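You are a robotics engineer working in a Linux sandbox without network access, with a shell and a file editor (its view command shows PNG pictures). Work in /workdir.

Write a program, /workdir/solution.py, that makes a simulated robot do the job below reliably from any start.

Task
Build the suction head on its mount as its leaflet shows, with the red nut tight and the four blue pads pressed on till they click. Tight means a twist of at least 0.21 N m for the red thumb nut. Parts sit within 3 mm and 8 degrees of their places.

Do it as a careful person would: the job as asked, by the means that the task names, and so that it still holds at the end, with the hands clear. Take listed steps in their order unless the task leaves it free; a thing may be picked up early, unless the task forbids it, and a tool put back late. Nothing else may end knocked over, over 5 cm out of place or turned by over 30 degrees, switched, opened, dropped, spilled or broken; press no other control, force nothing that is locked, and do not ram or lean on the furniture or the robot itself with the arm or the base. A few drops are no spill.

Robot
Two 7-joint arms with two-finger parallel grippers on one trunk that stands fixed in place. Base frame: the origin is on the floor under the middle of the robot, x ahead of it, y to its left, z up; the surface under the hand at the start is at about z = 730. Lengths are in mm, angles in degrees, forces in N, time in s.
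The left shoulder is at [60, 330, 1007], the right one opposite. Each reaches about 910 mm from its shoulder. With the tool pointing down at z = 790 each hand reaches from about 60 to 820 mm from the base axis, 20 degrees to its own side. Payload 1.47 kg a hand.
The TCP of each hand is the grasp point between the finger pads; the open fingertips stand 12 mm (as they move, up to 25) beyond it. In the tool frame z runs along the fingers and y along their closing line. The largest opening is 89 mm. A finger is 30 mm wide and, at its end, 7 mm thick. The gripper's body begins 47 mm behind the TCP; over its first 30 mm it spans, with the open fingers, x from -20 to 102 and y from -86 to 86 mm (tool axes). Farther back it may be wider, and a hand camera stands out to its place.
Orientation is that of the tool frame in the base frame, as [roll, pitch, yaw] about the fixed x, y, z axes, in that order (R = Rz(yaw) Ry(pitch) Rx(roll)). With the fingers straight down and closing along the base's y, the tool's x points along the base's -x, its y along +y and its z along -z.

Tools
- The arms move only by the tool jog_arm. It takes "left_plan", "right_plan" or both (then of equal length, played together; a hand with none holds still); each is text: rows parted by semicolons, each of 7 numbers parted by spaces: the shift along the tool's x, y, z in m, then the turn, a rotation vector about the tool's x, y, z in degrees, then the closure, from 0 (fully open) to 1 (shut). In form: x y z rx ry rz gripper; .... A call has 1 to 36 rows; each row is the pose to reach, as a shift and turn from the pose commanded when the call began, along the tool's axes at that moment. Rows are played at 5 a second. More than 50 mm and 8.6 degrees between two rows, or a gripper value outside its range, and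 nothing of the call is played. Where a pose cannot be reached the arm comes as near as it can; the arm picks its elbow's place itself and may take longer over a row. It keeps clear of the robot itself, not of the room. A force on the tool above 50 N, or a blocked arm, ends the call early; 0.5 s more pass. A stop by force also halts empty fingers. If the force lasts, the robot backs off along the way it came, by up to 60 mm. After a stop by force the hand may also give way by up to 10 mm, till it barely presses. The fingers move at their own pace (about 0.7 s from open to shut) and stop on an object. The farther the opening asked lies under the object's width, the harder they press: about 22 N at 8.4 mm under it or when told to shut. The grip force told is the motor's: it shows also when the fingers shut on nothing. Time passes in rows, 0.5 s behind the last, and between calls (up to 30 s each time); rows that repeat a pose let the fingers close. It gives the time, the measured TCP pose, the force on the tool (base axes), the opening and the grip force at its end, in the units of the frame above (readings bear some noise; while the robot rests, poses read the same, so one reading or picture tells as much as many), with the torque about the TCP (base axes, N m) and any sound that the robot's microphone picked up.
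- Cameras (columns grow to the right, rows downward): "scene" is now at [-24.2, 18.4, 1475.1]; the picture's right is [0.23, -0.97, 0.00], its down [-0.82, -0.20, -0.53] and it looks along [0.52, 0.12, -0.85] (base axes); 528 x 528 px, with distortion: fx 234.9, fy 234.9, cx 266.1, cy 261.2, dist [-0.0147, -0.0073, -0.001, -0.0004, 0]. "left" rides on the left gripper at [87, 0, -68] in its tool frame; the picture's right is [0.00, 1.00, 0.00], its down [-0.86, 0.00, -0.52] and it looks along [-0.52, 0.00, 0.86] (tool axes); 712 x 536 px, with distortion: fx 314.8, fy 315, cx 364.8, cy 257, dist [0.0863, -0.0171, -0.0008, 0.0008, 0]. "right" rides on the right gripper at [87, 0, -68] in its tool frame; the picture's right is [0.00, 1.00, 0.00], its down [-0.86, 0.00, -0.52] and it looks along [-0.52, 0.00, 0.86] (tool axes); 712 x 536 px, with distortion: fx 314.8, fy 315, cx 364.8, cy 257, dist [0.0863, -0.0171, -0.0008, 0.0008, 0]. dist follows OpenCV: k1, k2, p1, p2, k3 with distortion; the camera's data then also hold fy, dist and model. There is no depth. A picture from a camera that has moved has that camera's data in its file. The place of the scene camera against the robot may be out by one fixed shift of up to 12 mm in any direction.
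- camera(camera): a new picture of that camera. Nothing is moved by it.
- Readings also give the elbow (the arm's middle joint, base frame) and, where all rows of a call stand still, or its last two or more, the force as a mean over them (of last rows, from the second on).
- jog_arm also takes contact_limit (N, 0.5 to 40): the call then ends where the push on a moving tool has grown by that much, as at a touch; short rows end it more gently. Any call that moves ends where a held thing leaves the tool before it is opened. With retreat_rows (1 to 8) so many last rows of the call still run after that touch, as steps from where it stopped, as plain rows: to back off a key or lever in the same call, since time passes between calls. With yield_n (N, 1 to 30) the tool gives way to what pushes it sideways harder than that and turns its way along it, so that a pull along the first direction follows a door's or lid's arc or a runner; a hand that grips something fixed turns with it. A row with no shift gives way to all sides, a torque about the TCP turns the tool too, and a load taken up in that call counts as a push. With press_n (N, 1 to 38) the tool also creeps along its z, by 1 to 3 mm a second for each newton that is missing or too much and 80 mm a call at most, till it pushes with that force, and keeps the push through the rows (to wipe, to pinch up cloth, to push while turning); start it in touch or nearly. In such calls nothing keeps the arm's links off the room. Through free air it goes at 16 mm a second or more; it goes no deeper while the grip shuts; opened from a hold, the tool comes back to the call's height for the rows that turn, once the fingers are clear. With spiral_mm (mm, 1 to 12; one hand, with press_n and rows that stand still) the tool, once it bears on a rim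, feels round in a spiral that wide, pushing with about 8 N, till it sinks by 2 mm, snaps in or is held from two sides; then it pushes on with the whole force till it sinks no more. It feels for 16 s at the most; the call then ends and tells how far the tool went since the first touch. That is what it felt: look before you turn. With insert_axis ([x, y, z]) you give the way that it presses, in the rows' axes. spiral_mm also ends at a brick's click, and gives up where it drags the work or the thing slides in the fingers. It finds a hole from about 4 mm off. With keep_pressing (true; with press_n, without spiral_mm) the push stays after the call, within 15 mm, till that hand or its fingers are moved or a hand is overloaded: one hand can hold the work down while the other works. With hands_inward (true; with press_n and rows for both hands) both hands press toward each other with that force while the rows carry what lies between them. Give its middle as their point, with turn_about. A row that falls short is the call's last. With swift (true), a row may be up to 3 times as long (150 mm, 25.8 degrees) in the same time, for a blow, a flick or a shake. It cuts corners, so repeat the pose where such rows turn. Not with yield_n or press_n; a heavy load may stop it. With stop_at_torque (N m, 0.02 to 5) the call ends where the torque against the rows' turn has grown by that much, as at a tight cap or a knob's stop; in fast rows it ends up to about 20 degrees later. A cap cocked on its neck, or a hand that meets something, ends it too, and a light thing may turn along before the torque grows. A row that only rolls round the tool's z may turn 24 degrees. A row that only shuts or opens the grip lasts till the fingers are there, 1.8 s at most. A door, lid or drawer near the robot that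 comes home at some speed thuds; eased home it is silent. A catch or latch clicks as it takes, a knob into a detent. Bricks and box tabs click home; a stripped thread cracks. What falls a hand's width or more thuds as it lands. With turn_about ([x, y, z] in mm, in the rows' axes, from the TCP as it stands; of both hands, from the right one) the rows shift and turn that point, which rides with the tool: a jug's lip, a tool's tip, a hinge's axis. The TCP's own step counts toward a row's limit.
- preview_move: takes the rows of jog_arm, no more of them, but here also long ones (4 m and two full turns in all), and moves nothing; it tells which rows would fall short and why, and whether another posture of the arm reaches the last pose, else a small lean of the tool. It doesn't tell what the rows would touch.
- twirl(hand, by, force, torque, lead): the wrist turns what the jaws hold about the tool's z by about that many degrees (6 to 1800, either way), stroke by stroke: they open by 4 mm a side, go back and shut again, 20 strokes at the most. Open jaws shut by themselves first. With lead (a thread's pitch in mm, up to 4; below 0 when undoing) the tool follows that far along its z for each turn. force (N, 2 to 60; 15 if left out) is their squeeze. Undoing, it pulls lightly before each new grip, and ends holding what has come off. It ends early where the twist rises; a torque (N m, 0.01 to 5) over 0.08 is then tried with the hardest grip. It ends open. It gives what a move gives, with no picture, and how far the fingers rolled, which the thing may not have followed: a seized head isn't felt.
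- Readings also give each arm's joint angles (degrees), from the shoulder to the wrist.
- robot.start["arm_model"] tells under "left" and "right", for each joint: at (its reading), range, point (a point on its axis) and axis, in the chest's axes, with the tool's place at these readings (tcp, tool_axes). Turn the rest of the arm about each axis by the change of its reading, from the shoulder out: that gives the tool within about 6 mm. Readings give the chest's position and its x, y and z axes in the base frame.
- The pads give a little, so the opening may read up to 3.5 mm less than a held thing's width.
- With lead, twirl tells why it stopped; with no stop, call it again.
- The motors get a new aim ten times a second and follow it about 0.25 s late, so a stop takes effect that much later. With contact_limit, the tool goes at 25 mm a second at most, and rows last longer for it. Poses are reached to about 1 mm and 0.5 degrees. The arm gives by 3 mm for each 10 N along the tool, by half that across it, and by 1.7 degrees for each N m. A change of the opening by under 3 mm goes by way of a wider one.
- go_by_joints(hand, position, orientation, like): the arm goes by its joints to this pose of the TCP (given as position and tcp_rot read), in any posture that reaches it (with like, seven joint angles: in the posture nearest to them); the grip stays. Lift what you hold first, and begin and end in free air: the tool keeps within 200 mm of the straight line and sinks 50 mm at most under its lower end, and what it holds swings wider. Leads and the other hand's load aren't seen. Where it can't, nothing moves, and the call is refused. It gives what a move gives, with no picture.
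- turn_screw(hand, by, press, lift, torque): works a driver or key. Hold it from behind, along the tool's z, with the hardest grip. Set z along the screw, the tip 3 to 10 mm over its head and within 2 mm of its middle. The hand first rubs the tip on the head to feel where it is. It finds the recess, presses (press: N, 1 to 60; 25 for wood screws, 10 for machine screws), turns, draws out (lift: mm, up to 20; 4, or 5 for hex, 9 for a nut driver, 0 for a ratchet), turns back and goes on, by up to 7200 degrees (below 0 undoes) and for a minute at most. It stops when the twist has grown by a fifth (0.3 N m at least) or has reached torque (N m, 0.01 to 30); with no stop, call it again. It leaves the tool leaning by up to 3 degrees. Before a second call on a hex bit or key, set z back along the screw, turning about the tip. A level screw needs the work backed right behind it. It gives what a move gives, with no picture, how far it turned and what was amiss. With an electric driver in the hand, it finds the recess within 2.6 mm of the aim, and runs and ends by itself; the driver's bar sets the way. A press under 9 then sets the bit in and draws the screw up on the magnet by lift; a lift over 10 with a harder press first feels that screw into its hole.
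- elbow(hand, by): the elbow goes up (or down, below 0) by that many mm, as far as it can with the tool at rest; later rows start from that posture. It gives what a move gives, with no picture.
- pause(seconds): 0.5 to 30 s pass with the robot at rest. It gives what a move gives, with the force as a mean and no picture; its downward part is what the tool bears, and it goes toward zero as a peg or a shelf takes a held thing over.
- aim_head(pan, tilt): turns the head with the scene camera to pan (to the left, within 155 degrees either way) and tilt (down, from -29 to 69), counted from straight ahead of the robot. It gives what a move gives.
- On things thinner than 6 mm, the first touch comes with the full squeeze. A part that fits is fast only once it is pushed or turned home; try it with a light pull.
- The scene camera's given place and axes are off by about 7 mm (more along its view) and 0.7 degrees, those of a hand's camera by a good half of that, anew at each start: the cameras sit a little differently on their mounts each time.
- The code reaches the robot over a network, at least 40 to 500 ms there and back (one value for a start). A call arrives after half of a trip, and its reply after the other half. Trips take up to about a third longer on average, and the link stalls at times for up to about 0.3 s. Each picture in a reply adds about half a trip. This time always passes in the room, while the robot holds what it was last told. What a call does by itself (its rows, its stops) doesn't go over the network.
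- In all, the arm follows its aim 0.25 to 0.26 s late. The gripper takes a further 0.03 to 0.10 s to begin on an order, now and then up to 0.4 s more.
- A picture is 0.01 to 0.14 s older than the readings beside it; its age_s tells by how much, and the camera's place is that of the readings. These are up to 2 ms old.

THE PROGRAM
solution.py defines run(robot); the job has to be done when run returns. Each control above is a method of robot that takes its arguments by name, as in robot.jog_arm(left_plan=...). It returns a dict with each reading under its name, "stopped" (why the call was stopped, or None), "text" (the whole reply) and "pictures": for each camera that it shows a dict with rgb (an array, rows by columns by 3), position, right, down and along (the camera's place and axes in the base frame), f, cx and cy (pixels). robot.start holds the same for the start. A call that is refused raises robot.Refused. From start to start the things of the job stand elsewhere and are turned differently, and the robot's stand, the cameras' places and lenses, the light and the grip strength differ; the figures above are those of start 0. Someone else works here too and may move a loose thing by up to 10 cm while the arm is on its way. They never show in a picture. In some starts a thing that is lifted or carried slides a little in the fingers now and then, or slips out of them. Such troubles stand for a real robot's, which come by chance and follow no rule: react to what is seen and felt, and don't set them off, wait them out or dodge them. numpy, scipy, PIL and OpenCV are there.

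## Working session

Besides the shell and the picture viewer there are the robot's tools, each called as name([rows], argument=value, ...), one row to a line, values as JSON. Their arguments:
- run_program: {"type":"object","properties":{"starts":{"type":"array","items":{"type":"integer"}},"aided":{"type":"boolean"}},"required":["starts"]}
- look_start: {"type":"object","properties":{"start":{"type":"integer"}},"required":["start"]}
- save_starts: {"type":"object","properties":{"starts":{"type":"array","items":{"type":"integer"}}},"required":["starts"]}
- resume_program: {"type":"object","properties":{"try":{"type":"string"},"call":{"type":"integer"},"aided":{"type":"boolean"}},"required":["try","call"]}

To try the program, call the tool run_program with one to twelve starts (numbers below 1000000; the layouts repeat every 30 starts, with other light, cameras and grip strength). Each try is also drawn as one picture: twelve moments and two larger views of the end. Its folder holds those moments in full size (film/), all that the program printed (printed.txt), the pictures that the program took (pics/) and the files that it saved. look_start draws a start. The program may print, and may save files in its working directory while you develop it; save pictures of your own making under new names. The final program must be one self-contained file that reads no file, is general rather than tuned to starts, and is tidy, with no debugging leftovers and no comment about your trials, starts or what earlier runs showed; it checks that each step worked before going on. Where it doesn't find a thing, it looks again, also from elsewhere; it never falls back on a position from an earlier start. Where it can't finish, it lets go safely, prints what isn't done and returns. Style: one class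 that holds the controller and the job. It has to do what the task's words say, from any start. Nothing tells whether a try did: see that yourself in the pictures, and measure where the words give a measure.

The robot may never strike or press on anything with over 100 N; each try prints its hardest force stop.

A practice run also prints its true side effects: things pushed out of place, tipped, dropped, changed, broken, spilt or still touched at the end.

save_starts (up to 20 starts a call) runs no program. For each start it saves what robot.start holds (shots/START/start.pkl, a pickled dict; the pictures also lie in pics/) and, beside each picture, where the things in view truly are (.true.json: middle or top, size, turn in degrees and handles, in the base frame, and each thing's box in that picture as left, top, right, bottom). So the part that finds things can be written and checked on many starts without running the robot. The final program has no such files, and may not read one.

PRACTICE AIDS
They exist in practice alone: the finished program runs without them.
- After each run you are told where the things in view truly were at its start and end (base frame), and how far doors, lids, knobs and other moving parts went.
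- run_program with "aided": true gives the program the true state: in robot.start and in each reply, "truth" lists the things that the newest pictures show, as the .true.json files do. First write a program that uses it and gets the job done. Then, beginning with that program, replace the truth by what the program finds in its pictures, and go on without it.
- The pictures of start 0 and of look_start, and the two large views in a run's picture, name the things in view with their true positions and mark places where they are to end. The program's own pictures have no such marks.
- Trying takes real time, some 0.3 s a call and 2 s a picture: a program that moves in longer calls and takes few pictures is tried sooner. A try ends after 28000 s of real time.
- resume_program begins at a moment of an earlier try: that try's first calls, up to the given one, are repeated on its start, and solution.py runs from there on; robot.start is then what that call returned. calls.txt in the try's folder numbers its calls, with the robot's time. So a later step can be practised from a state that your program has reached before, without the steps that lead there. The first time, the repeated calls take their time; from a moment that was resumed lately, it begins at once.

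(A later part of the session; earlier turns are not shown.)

```bash
cd /workdir; awk '/t794 step9/{p=1} p' runs/028_start312/log.txt | grep -v '^   seen' | cut -c1-330 | head -150
```

```text
## t794 step9 Setback: the pad slipped out of the fingers
333 jog r t795.3 at [494.0, -46.8, 929.8] err [-0.2 -1.5  0. ] y66 t0 j7 118.9 F [0.1, -0.6, -0.5] w 0.0
334 jog l t799.0 at [320.2, 175.2, 1010.2] err [0.2 0.2 0.2] y-0 t17 j7 20.9 F [-0.3, 0.6, 0.0] w 88.9
334 jog r t799.0 at [319.6, -175.0, 1009.3] err [-0.4  0.  -0.5] y0 t17 j7 158.7 F [0.1, 0.8, 0.5] w 88.4
335 camera left
336 camera right
337 jog l t801.6 at [458.9, 175.0, 1009.6] err [-1.1  0.  -0.4] y0 t17 j7 18.6 F [-0.3, -0.2, 0.0] w 88.9
337 jog r t801.6 at [459.7, -174.6, 1009.6] err [-0.3  0.4 -0.2] y0 t17 j7 160.1 F [0.5, -0.7, 0.5] w 88.4
338 camera left
339 camera right
340 jog l t804.2 at [601.3, 175.3, 1010.1] err [1.3 0.3 0.1] y0 t24 j7 25.5 F [-0.3, -0.7, 1.3] w 88.9
340 jog r t804.2 at [600.2, -175.2, 1009.9] err [ 0.2 -0.2  0.1] y-0 t24 j7 162.6 F [-0.2, -0.4, 0.4] w 88.4
341 camera left
342 camera right
SURVEY mount [494.94 -21.9  729.9 ] yaw 90.1 lean 0.0 s0.98 (array([644.63, -27.23, 729.99]), np.float64(2.0), (np.float64(-175.0), np.float64(255.0))) 348
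    pad [ 441.28 -112.97  739.05] yaw -121.0 lean 73.8 s0.87 [([435.0, -124.0, 743.0], -53.0, 73)]
    pad [ 495.32 -257.86  739.59] yaw -29.6 lean 72.7 s0.86 [([506.0, -264.0, 743.0], 36.0, 72)]
STEP 9 pad t 804.2
343 jog r t819.6 at [399.6, -495.3, 1006.1] err [-0.4 -0.3 -0.7] y-26 t0 j7 142.4 F [-0.2, -0.1, -0.4] w 88.4
344 jog l t825.3 at [434.6, -124.2, 890.1] err [ 0.  -0.1  0.1] y-121 t0 j7 -55.3 F [-0.4, 0.3, 0.4] w 46.8
345 camera left
CONFIRM True pad [ 441.28 -112.97  739.05] yaw -121.0 lean 73.8 s0.87 -> pad [ 441.42 -113.11  738.55] yaw -121.6 lean 72.5 s0.87 [([435.0, -124.0, 743.0], -53.0, 73)] 2
346 jog l t831.1 at [431.7, -130.6, 807.4] err [ 0.8 -0.4 -0.2] y-122 t0 j7 -51.4 F [0.2, 0.3, -0.1] w 46.8 lim6
347 jog l t834.0 at [430.6, -129.5, 760.2] err [-0.3  0.7 -0.4] y-122 t0 j7 -50.7 F [-0.3, -0.5, 0.5] w 46.8 lim6
348 jog l t835.0 at [431.4, -130.5, 758.3] err [ 0.5 -0.3  0.7] y-122 t0 j7 -50.2 F [0.4, 0.5, 0.8] w 46.8 lim6
349 jog l t836.5 at [431.3, -130.2, 758.2] err [-0.1  0.3 -0.1] y-122 t0 j7 -50.3 F [0.5, -0.4, -0.7] w 29.2
350 jog l t838.2 at [430.6, -131.4, 808.1] err [-0.3 -1.2  0.5] y-122 t0 j7 -52.0 F [0.4, 0.4, -0.3] w 29.2
351 jog l t839.6 at [430.5, -130.9, 889.6] err [-0.1  0.5 -0.4] y-122 t0 j7 -55.2 F [0.0, 0.3, -0.2] w 29.2
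352 camera left
HOLD pad [-20.    -0.    19.51] -> [-20.43   0.23  18.05] tilt 74.5 score 0.95 mid [ 434.19 -124.45  875.16] [([434.0, -125.0, 875.0], -49.0, 74)]
353 jog l t844.8 at [448.6, -174.8, 889.3] err [-0.3  0.7 -0.7] y-45 t60 j7 -22.2 F [0.0, -0.5, 0.9] w 29.2
354 jog l t846.5 at [448.7, -176.1, 794.9] err [-0.2 -0.6  0.9] y-45 t60 j7 -18.8 F [-0.2, 0.4, -1.0] w 29.2
355 jog l t848.7 at [449.5, -175.4, 763.4] err [ 0.6  0.1 -0.6] y-45 t60 j7 -18.0 F [0.5, 0.4, -0.3] w 29.2 lim5
356 jog l t850.5 at [449.2, -175.7, 758.8] err [ 0.3 -0.2  3.8] y-45 t60 j7 -17.6 F [0.1, -0.2, 0.4] w 29.2 lim3 stopped in row 5 (left hand): the force on the tool changed by as much as was asked; the commanded pose now lies on the row's line, as far along as th
357 jog l t851.9 at [449.0, -175.6, 758.5] err [-0.2  0.1 -0.3] y-45 t60 j7 -17.6 F [0.0, -0.4, 0.8] w 44.6
358 jog l t853.2 at [449.7, -175.8, 784.6] err [ 0.7 -0.2  1.1] y-45 t60 j7 -18.2 F [-0.5, 0.1, 0.2] w 44.6
SETDOWN pad [ 455.22 -182.15  730.  ] yaw -45.4 lean 0.0 s-1.00
359 jog l t854.8 at [450.1, -176.9, 888.3] err [ 0.4 -1.1 -1.7] y-45 t60 j7 -22.2 F [0.2, -0.8, -0.6] w 44.6
360 jog l t860.1 at [401.9, 496.7, 1005.3] err [ 1.9  1.7 -1.7] y26 t0 j7 -153.2 F [0.6, -1.1, -1.0] w 44.6
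361 jog r t863.4 at [454.9, -182.0, 889.8] err [-0.3  0.2  0. ] y25 t0 j7 135.9 F [-0.5, 0.3, 0.5] w 46.6
362 camera right
CONFIRM True pad [ 455.22 -182.15  730.  ] yaw -45.4 lean 0.0 s-1.00 -> pad [ 452.89 -180.04  730.  ] yaw -45.4 lean 0.0 s-1.00 [([453.0, -180.0, 743.0], -6.0, 0)] 2
363 jog r t867.8 at [452.7, -180.2, 815.6] err [-0.2 -0.2  0.1] y25 t0 j7 131.6 F [-0.2, -0.3, 0.0] w 46.6 lim6
364 jog r t870.7 at [453.2, -180.8, 768.2] err [ 0.3 -0.8 -0.3] y25 t0 j7 128.0 F [0.5, 0.5, -1.0] w 46.6 lim6
365 jog r t871.8 at [453.0, -179.8, 767.3] err [0.1 0.2 0.3] y25 t0 j7 128.5 F [0.0, 0.1, 0.1] w 46.6 lim6
366 jog r t872.9 at [452.4, -180.1, 765.7] err [-0.5 -0.1  0.2] y25 t0 j7 127.9 F [-0.2, -0.9, 0.3] w 46.6 lim6
367 jog r t874.4 at [452.5, -180.0, 765.9] err [0.1 0.1 0.2] y25 t0 j7 128.2 F [-0.8, 0.0, -0.2] w 29.6
368 jog r t876.0 at [452.6, -179.6, 814.5] err [-0.3  0.4 -1. ] y25 t0 j7 131.8 F [-0.3, -0.8, -0.4] w 29.6
369 jog r t877.5 at [453.1, -179.9, 890.6] err [ 0.5 -0.3  0.8] y25 t0 j7 136.3 F [1.1, 1.0, 0.0] w 29.6
370 jog r t880.2 at [495.1, -22.5, 918.3] err [ 0.2 -0.6 -1.5] y56 t0 j7 134.4 F [0.6, -0.2, -0.7] w 29.6
371 camera right
HOLD pad [ 0.33 -0.   36.14] -> [-0.03  0.25 35.93] tilt -0.6 score 1.00 mid [495.08 -22.84 896.1 ] [([495.0, -22.0, 896.0], 26.0, 1)]
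372 jog r t881.9 at [495.0, -75.5, 890.5] err [0.6 0.  0.7] y55 t-0 j7 124.0 F [-0.4, -0.6, 0.4] w 29.6
373 jog r t884.0 at [494.1, -74.9, 863.7] err [-0.3  0.6 -0.6] y55 t-0 j7 123.8 F [-0.1, -0.8, -0.9] w 29.6 lim6
374 jog r t885.0 at [494.2, -75.8, 863.0] err [-0.2 -0.3  0.2] y55 t-0 j7 123.3 F [0.5, 0.3, 0.4] w 29.6 lim6
375 jog r t888.1 at [494.4, -75.5, 849.2] err [-0.   0.   4.9] y55 t-0 j7 122.6 F [0.1, 0.8, 0.8] w 29.6 lim4 heard: snap stopped in row 12 (right hand): the force on the tool changed by as much as was asked; the commanded pose now lies on the row's line, as far along as 
INSERT pad True calls 3 rel [-0.01  0.03 -0.1 ] clicked True
376 jog r t889.5 at [494.5, -75.4, 849.2] err [0.1 0.1 0. ] y55 t-0 j7 123.1 F [0.6, -0.6, 0.4] w 44.8
377 jog r t890.8 at [495.1, -75.4, 874.2] err [0.6 0.  0. ] y55 t-0 j7 123.2 F [1.2, 0.1, 0.1] w 44.8
378 jog r t891.6 at [494.5, -75.5, 889.8] err [-0.6 -0.1  0. ] y55 t-0 j7 123.7 F [-0.4, 0.0, -0.2] w 44.8
379 jog r t893.1 at [496.2, -21.3, 919.2] err [ 1.3  0.6 -0.6] y55 t0 j7 135.4 F [0.4, 0.8, -0.1] w 44.8
380 camera right
INSPECT -0.2 pad [494.67 -75.39 813.41] yaw 90.2 lean 0.1 s0.98 want [494.6  -75.69 813.6 ] [([494.0, -75.0, 827.0], 25.0, 0)]
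STEP 10 pad t 893.1
381 jog r t897.5 at [505.8, -264.6, 890.5] err [-0.8 -0.5  0.7] y-29 t0 j7 173.6 F [-0.3, -0.7, 0.5] w 46.8
382 camera right
CONFIRM True pad [ 495.32 -257.86  739.59] yaw -29.6 lean 72.7 s0.86 -> pad [ 494.65 -258.09  738.08] yaw -28.3 lean 73.5 s0.86 [([506.0, -264.0, 743.0], 36.0, 72)] 1
383 jog r t904.0 at [513.0, -267.3, 805.9] err [ 0.6  0.3 -0.6] y-28 t0 j7 168.7 F [0.1, -0.1, -0.4] w 46.8 lim6
384 jog r t906.9 at [512.7, -266.8, 759.1] err [ 0.3  0.8 -0.4] y-28 t0 j7 166.8 F [-0.2, -1.1, -0.5] w 46.8 lim6
385 jog r t908.0 at [511.9, -268.1, 758.3] err [-0.5 -0.5  0.3] y-28 t0 j7 167.4 F [-0.4, -0.6, -0.1] w 46.8 lim6
386 jog r t909.0 at [512.8, -267.8, 757.1] err [ 0.4 -0.2  0.6] y-28 t0 j7 167.0 F [-0.1, 0.5, 0.5] w 46.8 lim6
387 jog r t910.5 at [512.8, -267.7, 757.0] err [ 0.   0.1 -0.1] y-28 t0 j7 167.0 F [-0.2, -0.4, -0.1] w 29.7
388 jog r t912.1 at [512.4, -268.0, 807.1] err [ 0.  -0.4  0.6] y-28 t0 j7 168.8 F [0.4, 0.5, -1.0] w 29.7
389 jog r t913.6 at [512.4, -269.0, 889.4] err [ 0.  -1.  -0.4] y-28 t0 j7 173.6 F [0.0, 0.1, -0.1] w 29.7
390 camera right
HOLD pad [-20.57  -0.    19.12] -> [-20.65   0.31  18.51] tilt 72.5 score 0.91 mid [ 505.41 -265.61  875.18] [([506.0, -265.0, 875.0], 35.0, 73)]
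391 jog r t919.2 at [480.1, -233.1, 889.2] err [-0.3  1.1 -0.6] y60 t60 j7 22.7 F [0.6, 0.0, -0.5] w 29.7
392 jog r t920.8 at [480.3, -233.9, 795.1] err [-0.1  0.3  1.2] y60 t60 j7 11.6 F [-0.9, 0.2, -0.3] w 29.7
393 jog r t923.1 at [480.4, -234.2, 763.9] err [ 0. -0.  0.] y60 t60 j7 9.2 F [0.2, 0.5, 0.4] w 29.7 lim5
394 jog r t924.8 at [480.6, -234.6, 758.7] err [ 0.2 -0.4  3.8] y60 t60 j7 8.3 F [0.0, -0.2, 0.3] w 29.7 lim3 stopped in row 5 (right hand): the force on the tool changed by as much as was asked; the commanded pose now lies on the row's line, as far along as t
395 jog r t926.2 at [480.4, -234.4, 758.7] err [-0.2  0.2  0. ] y60 t60 j7 8.2 F [-0.1, 0.7, -0.3] w 44.6
396 jog r t927.5 at [479.7, -234.9, 783.8] err [-0.7 -0.5  0.1] y60 t60 j7 10.9 F [1.3, 0.3, -1.2] w 44.6
SETDOWN pad [ 485.2  -227.28  730.  ] yaw 60.3 lean 0.0 s-1.00
397 jog r t929.0 at [479.7, -234.1, 889.3] err [ 0.   0.8 -0.5] y60 t60 j7 22.4 F [0.0, -0.5, -0.9] w 44.6
398 jog r t933.0 at [485.3, -227.4, 890.1] err [ 0.1 -0.1  0.3] y10 t0 j7 137.3 F [0.5, -0.5, -0.9] w 46.9
399 camera right
CONFIRM True pad [ 485.2  -227.28  730.  ] yaw 60.3 lean 0.0 s-1.00 -> pad [ 482.48 -230.28  730.  ] yaw 60.3 lean 0.0 s-1.00 [([483.0, -230.0, 743.0], 91.0, 0)] 1
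400 jog r t938.3 at [482.8, -230.4, 815.2] err [ 0.3 -0.1 -0.3] y10 t0 j7 133.2 F [-0.8, 0.1, 0.3] w 46.9 lim6
401 jog r t941.1 at [482.7, -230.3, 768.8] err [ 0.2 -0.   0.3] y10 t0 j7 130.6 F [-0.6, 0.2, 0.2] w 46.9 lim6
402 jog r t942.2 at [482.6, -230.4, 765.3] err [ 0.1 -0.1 -0.2] y10 t0 j7 130.9 F [0.4, -0.1, 0.1] w 46.9 lim6
403 jog r t943.7 at [482.6, -230.5, 765.3] err [ 0.  -0.1  0. ] y10 t0 j7 130.9 F [0.2, -0.1, 0.6] w 29.3
404 jog r t945.6 at [482.0, -230.1, 816.3] err [-0.5  0.2  0.8] y10 t0 j7 132.9 F [-0.2, -0.3, 0.2] w 29.3
405 jog r t947.0 at [481.2, -229.6, 888.9] err [-0.8  0.5 -0.9] y10 t0 j7 136.8 F [-0.8, 1.2, -0.7] w 29.3
406 jog r t950.1 at [496.5, -21.9, 920.6] err [ 1.6 -0.   0.8] y25 t-0 j7 161.2 F [-0.7, 0.3, -0.1] w 29.3
407 camera right
HOLD pad [-0.08 -0.   35.53] -> [ 0.16  0.53 35.59] tilt -0.6 score 0.81 mid [496.64 -22.36 898.74] [([497.0, -22.0, 899.0], 105.0, 1)]
408 jog r t951.5 at [527.2, -21.3, 901.7] err [-20.7  -0.4  11.9] y25 t-0 j7 173.4 F [0.2, -0.5, -1.2] w 29.3 right hand out of reach, approached as far as the arm can: row 2 (row 2: joint 6, 7 at its end (1 is at the shoulder); short by 8.0 mm and 0.0 degrees
## t952 step10 Setback: the right arm fell short of its goal
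409 camera right
HOLD pad [ 0.16  0.53 35.59] -> [ 0.16  0.59 35.6 ] tilt -1.2 score 0.88 mid [527.41 -21.79 879.83] [([528.0, -22.0, 880.0], 105.0, 1)]
410 jog r t954.9 at [502.0, -196.9, 889.7] err [ 1.6 -0.7 -0.1] y15 t-1 j7 145.8 F [-0.6, -0.4, -0.2] w 29.3
411 jog r t956.5 at [500.3, -195.9, 799.8] err [-0.1  0.3 -0.6] y15 t-1 j7 142.4 F [0.1, -0.8, -0.3] w 29.3
412 jog r t958.6 at [499.9, -195.4, 771.9] err [-0.5  0.8  1.5] y15 t-1 j7 140.5 F [-0.4, 0.4, -0.3] w 29.3 lim5
413 jog r t960.4 at [500.0, -196.2, 765.1] err [-0.4 -0.   3.7] y15 t-1 j7 140.6 F [-1.0, -0.9, 0.5] w 29.3 lim3 stopped in row 6 (right hand): the force on the tool changed by as much as was asked; the commanded pose now lies on the row's line, as far along as t
414 jog r t961.8 at [500.0, -196.1, 765.2] err [0.  0.1 0.1] y15 t-1 j7 140.6 F [0.3, 0.0, -0.4] w 44.6
415 jog r t963.1 at [499.7, -196.2, 790.6] err [-0.3 -0.1  0.4] y15 t-1 j7 141.7 F [0.5, 0.9, 0.8] w 44.6
SETDOWN pad [ 499.61 -196.86  730.  ] yaw 65.2 lean 0.0 s-1.00
416 jog r t964.6 at [499.8, -196.5, 790.1] err [ 0.1 -0.3 -0.5] y15 t-1 j7 141.4 F [-0.8, 0.8, -0.7] w 52.0
417 jog r t967.2 at [500.6, -196.2, 889.8] err [0.8 0.3 0. ] y15 t-1 j7 146.0 F [0.9, 1.1, 0.9] w 52.0
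418 jog r t968.3 at [500.6, -195.6, 929.7] err [ 0.   0.6 -0.1] y15 t-1 j7 148.6 F [0.0, -0.1, -1.4] w 52.0
419 jog l t971.5 at [319.7, 174.7, 1009.7] err [-0.3 -0.3 -0.3] y-0 t17 j7 -118.0 F [-0.3, -0.7, 0.6] w 88.7
419 jog r t971.5 at [320.2, -176.4, 1009.1] err [ 0.2 -1.4 -0.7] y0 t17 j7 160.5 F [0.3, -0.5, -0.4] w 88.8
420 camera left
421 camera right
422 jog l t974.4 at [460.1, 175.7, 1009.2] err [ 0.1  0.7 -0.8] y0 t17 j7 -153.8 F [-0.3, 0.2, 0.2] w 88.7
422 jog r t974.4 at [460.1, -173.9, 1010.8] err [0.1 1.1 1. ] y0 t17 j7 161.8 F [-0.4, 1.2, 0.7] w 88.8
423 camera left
424 camera right
425 jog l t977.0 at [599.6, 174.9, 1010.9] err [-0.4 -0.1  0.9] y0 t24 j7 -155.3 F [0.0, -0.1, -0.8] w 88.7
425 jog r t977.0 at [598.5, -175.4, 1009.0] err [-1.5 -0.4 -0.8] y-0 t24 j7 163.3 F [0.4, 0.4, -0.2] w 88.8
426 camera left
427 camera right
SURVEY mount [494.94 -21.9  729.9 ] yaw 90.1 lean 0.0 s0.98 (array([644.63, -27.23, 729.99]), np.float64(2.0), (np.float64(-175.0), np.float64(255.0))) 349
    pad [ 500.02 -196.73  730.  ] yaw -0.0 lean 0.0 s0.99 [([500.0, -197.0, 743.0], 95.0, 0)]
STEP 10 pad t 977.0
428 jog l t985.7 at [399.2, 494.9, 1006.9] err [-0.8 -0.1 -0.1] y26 t0 j7 -160.1 F [-1.0, 0.4, 0.5] w 88.7
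429 jog r t988.0 at [500.6, -196.7, 890.7] err [0.6 0.  0.9] y20 t0 j7 138.9 F [-0.6, 0.0, -0.8] w 46.9
430 camera right
CONFIRM True pad [ 500.02 -196.73  730.  ] yaw -0.0 lean 0.0 s0.99 -> pad [ 499.67 -197.02  730.  ] yaw 0.0 lean 0.0 s0.99 [([500.0, -197.0, 743.0], 95.0, 0)] 1
431 jog r t992.5 at [498.9, -197.3, 814.6] err [-0.8 -0.3 -0.9] y20 t0 j7 134.4 F [-0.9, 0.0, 0.6] w 46.9 lim6
432 jog r t995.4 at [500.8, -196.4, 768.6] err [1.1 0.6 0.1] y20 t0 j7 133.1 F [-0.2, -0.7, -0.2] w 46.9 lim6
433 jog r t996.4 at [499.5, -197.9, 767.6] err [-0.2 -0.9  0.6] y20 t0 j7 132.4 F [-0.2, -0.1, -0.1] w 46.9 lim6
434 jog r t997.5 at [499.6, -196.9, 765.3] err [-0.1  0.1 -0.2] y20 t0 j7 132.0 F [0.2, 0.3, -0.7] w 46.9 lim6
435 jog r t998.6 at [499.7, -196.9, 765.4] err [ 0.   0.1 -0.1] y20 t0 j7 132.8 F [0.3, 0.0, -0.7] w 46.9 lim6
436 jog r t1000.0 at [499.5, -197.0, 765.2] err [-0.2 -0.1 -0.2] y20 t0 j7 132.1 F [0.0, -0.3, 0.0] w 28.4
437 jog r t1001.9 at [499.9, -196.5, 815.8] err [0.2 0.5 0.3] y20 t0 j7 134.9 F [-1.2, 0.1, 0.8] w 28.4
438 jog r t1003.4 at [500.1, -197.5, 889.3] err [ 0.2 -1.  -0.5] y20 t0 j7 138.2 F [-0.7, -0.1, 0.5] w 28.4
439 jog r t1005.5 at [495.6, -62.6, 913.5] err [  0.7 -40.7  -6.3] y-10 t0 j7 175.3 F [-0.5, 0.3, -0.9] w 28.4 right hand out of reach, approached as far as the arm can: row 7 (row 7: joint 6, 7 at its end (1 is at the shoulder); short by 20.0 mm and 3.0 degree
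## t1006 step10 Setback: the right arm fell short of its goal
440 camera right
HOLD pad [ 0.03 -0.   35.44] -> [ 0.23  0.46 35.42] tilt -0.7 score 0.97 mid [495.68 -62.95 891.81] [([496.0, -63.0, 892.0], 72.0, 0)]
441 jog r t1008.2 at [454.3, -181.6, 889.8] err [-0.7 -0.2  0. ] y15 t-1 j7 135.8 F [-0.3, -0.9, -0.6] w 28.4
442 jog r t1009.9 at [456.4, -182.0, 799.5] err [ 1.4 -0.6 -0.7] y15 t-1 j7 131.5 F [0.0, -1.1, 0.8] w 28.4
443 jog r t1012.0 at [454.4, -182.0, 771.0] err [-0.6 -0.6  0.8] y15 t-1 j7 130.4 F [0.1, 0.0, 0.6] w 28.4 lim5
444 jog r t1013.7 at [454.3, -181.4, 765.0] err [-0.7 -0.   3.8] y15 t-1 j7 129.7 F [1.0, 0.2, -0.1] w 28.4 lim3 stopped in row 5 (right hand): the force on the tool changed by as much as was asked; the commanded pose now lies on the row's line, as far along as t
445 jog r t1015.2 at [454.3, -181.5, 764.9] err [ 0.  -0.1 -0.1] y15 t-1 j7 130.2 F [0.1, 0.2, -0.8] w 43.1
446 jog r t1016.4 at [454.7, -181.7, 789.7] err [ 0.4 -0.2 -0.2] y15 t-1 j7 131.2 F [0.2, 0.2, -0.1] w 43.1
SETDOWN pad [ 454.25 -181.85  730.  ] yaw -4.9 lean 0.0 s-1.00
447 jog r t1017.9 at [454.7, -181.7, 789.6] err [ 0.   0.  -0.1] y15 t-1 j7 131.2 F [-0.3, 0.3, 0.0] w 51.2
448 jog r t1020.8 at [454.8, -181.5, 890.5] err [0.1 0.2 0.7] y15 t-1 j7 135.4 F [-0.3, 0.6, -0.9] w 51.2
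```

```bash
cd /workdir; grep -B12 -A6 'fell short of' runs/028_start321/log.txt | cut -c1-330
```

```text
   seen ['pad 349,-45,739 0.87 up0.3']
CONFIRM True pad [349.28 -45.62 739.07] yaw -98.2 lean 74.6 s0.87 -> pad [349.32 -45.36 738.51] yaw -97.9 lean 73.7 s0.87 [([347.0, -58.0, 743.0], 4.0, 73)] 1
291 jog l t691.0 at [347.2, -65.9, 807.7] err [ 1.2 -0.7  0.5] y-99 t0 j7 -56.1 F [0.5, 0.3, -0.7] w 46.9 lim6
292 jog l t693.8 at [345.4, -65.2, 760.2] err [-0.6  0.   0. ] y-99 t0 j7 -59.7 F [-0.2, 0.6, -0.4] w 46.9 lim6
293 jog l t694.8 at [346.3, -64.6, 756.8] err [ 0.3  0.6 -0.4] y-99 t0 j7 -59.1 F [-0.1, -0.4, 0.5] w 46.9 lim6
294 jog l t696.2 at [346.3, -64.5, 756.9] err [0.  0.1 0.1] y-99 t0 j7 -59.7 F [0.4, 0.1, -0.4] w 29.0
295 jog l t698.0 at [345.4, -66.2, 807.6] err [-0.6 -1.   0.4] y-99 t0 j7 -56.5 F [-0.2, 0.0, -0.1] w 29.0
296 jog l t699.4 at [344.9, -65.3, 890.6] err [-0.5  0.9  0.6] y-99 t0 j7 -49.8 F [-0.4, -0.2, -1.2] w 29.0
297 camera left
HOLD pad [-19.47  -0.    18.26] -> [-19.3   -0.01  18.21] tilt 73.9 score 0.97 mid [345.95 -59.   876.13] [([346.0, -59.0, 876.0], 4.0, 74)]
298 jog l t704.9 at [330.8, -0.6, 889.4] err [ 0.2 -1.  -0.6] y-15 t60 j7 69.6 F [1.1, 0.5, -1.0] w 29.0
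299 jog l t706.3 at [331.6, 0.2, 809.3] err [ 1.  -0.2 16.2] y-15 t60 j7 80.5 F [-0.1, -0.2, -0.3] w 29.0 left hand out of reach, approached as far as the arm can: row 4 (row 4: the arm would meet the robot's body; short by 7.0 mm and 0.0 degrees)
## t706 step10 Setback: the left arm fell short of its goal
300 jog l t708.7 at [330.4, -0.7, 889.9] err [-1.2 -0.9 -0.1] y-15 t60 j7 68.5 F [0.5, -0.4, 0.1] w 29.0
301 camera left
HOLD pad [-19.3   -0.01  18.21] -> [-19.66  -0.12  18.11] tilt 74.6 score 0.94 mid [339.36  -3.05 876.85] [([339.0, -3.0, 877.0], 115.0, 14)]
302 jog l t711.6 at [330.9, -4.1, 890.8] err [0.2 0.4 0.8] y15 t60 j7 88.5 F [0.4, 0.0, 0.7] w 29.0
303 jog l t714.2 at [330.8, -2.8, 792.6] err [ 0.1  1.7 -0.8] y15 t60 j7 132.7 F [-0.3, 0.5, -0.6] w 29.0
304 jog l t716.2 at [330.8, -6.2, 764.0] err [ 0.1 -1.7  0.6] y15 t60 j7 138.2 F [-0.4, 0.2, 0.6] w 29.0 lim5
```

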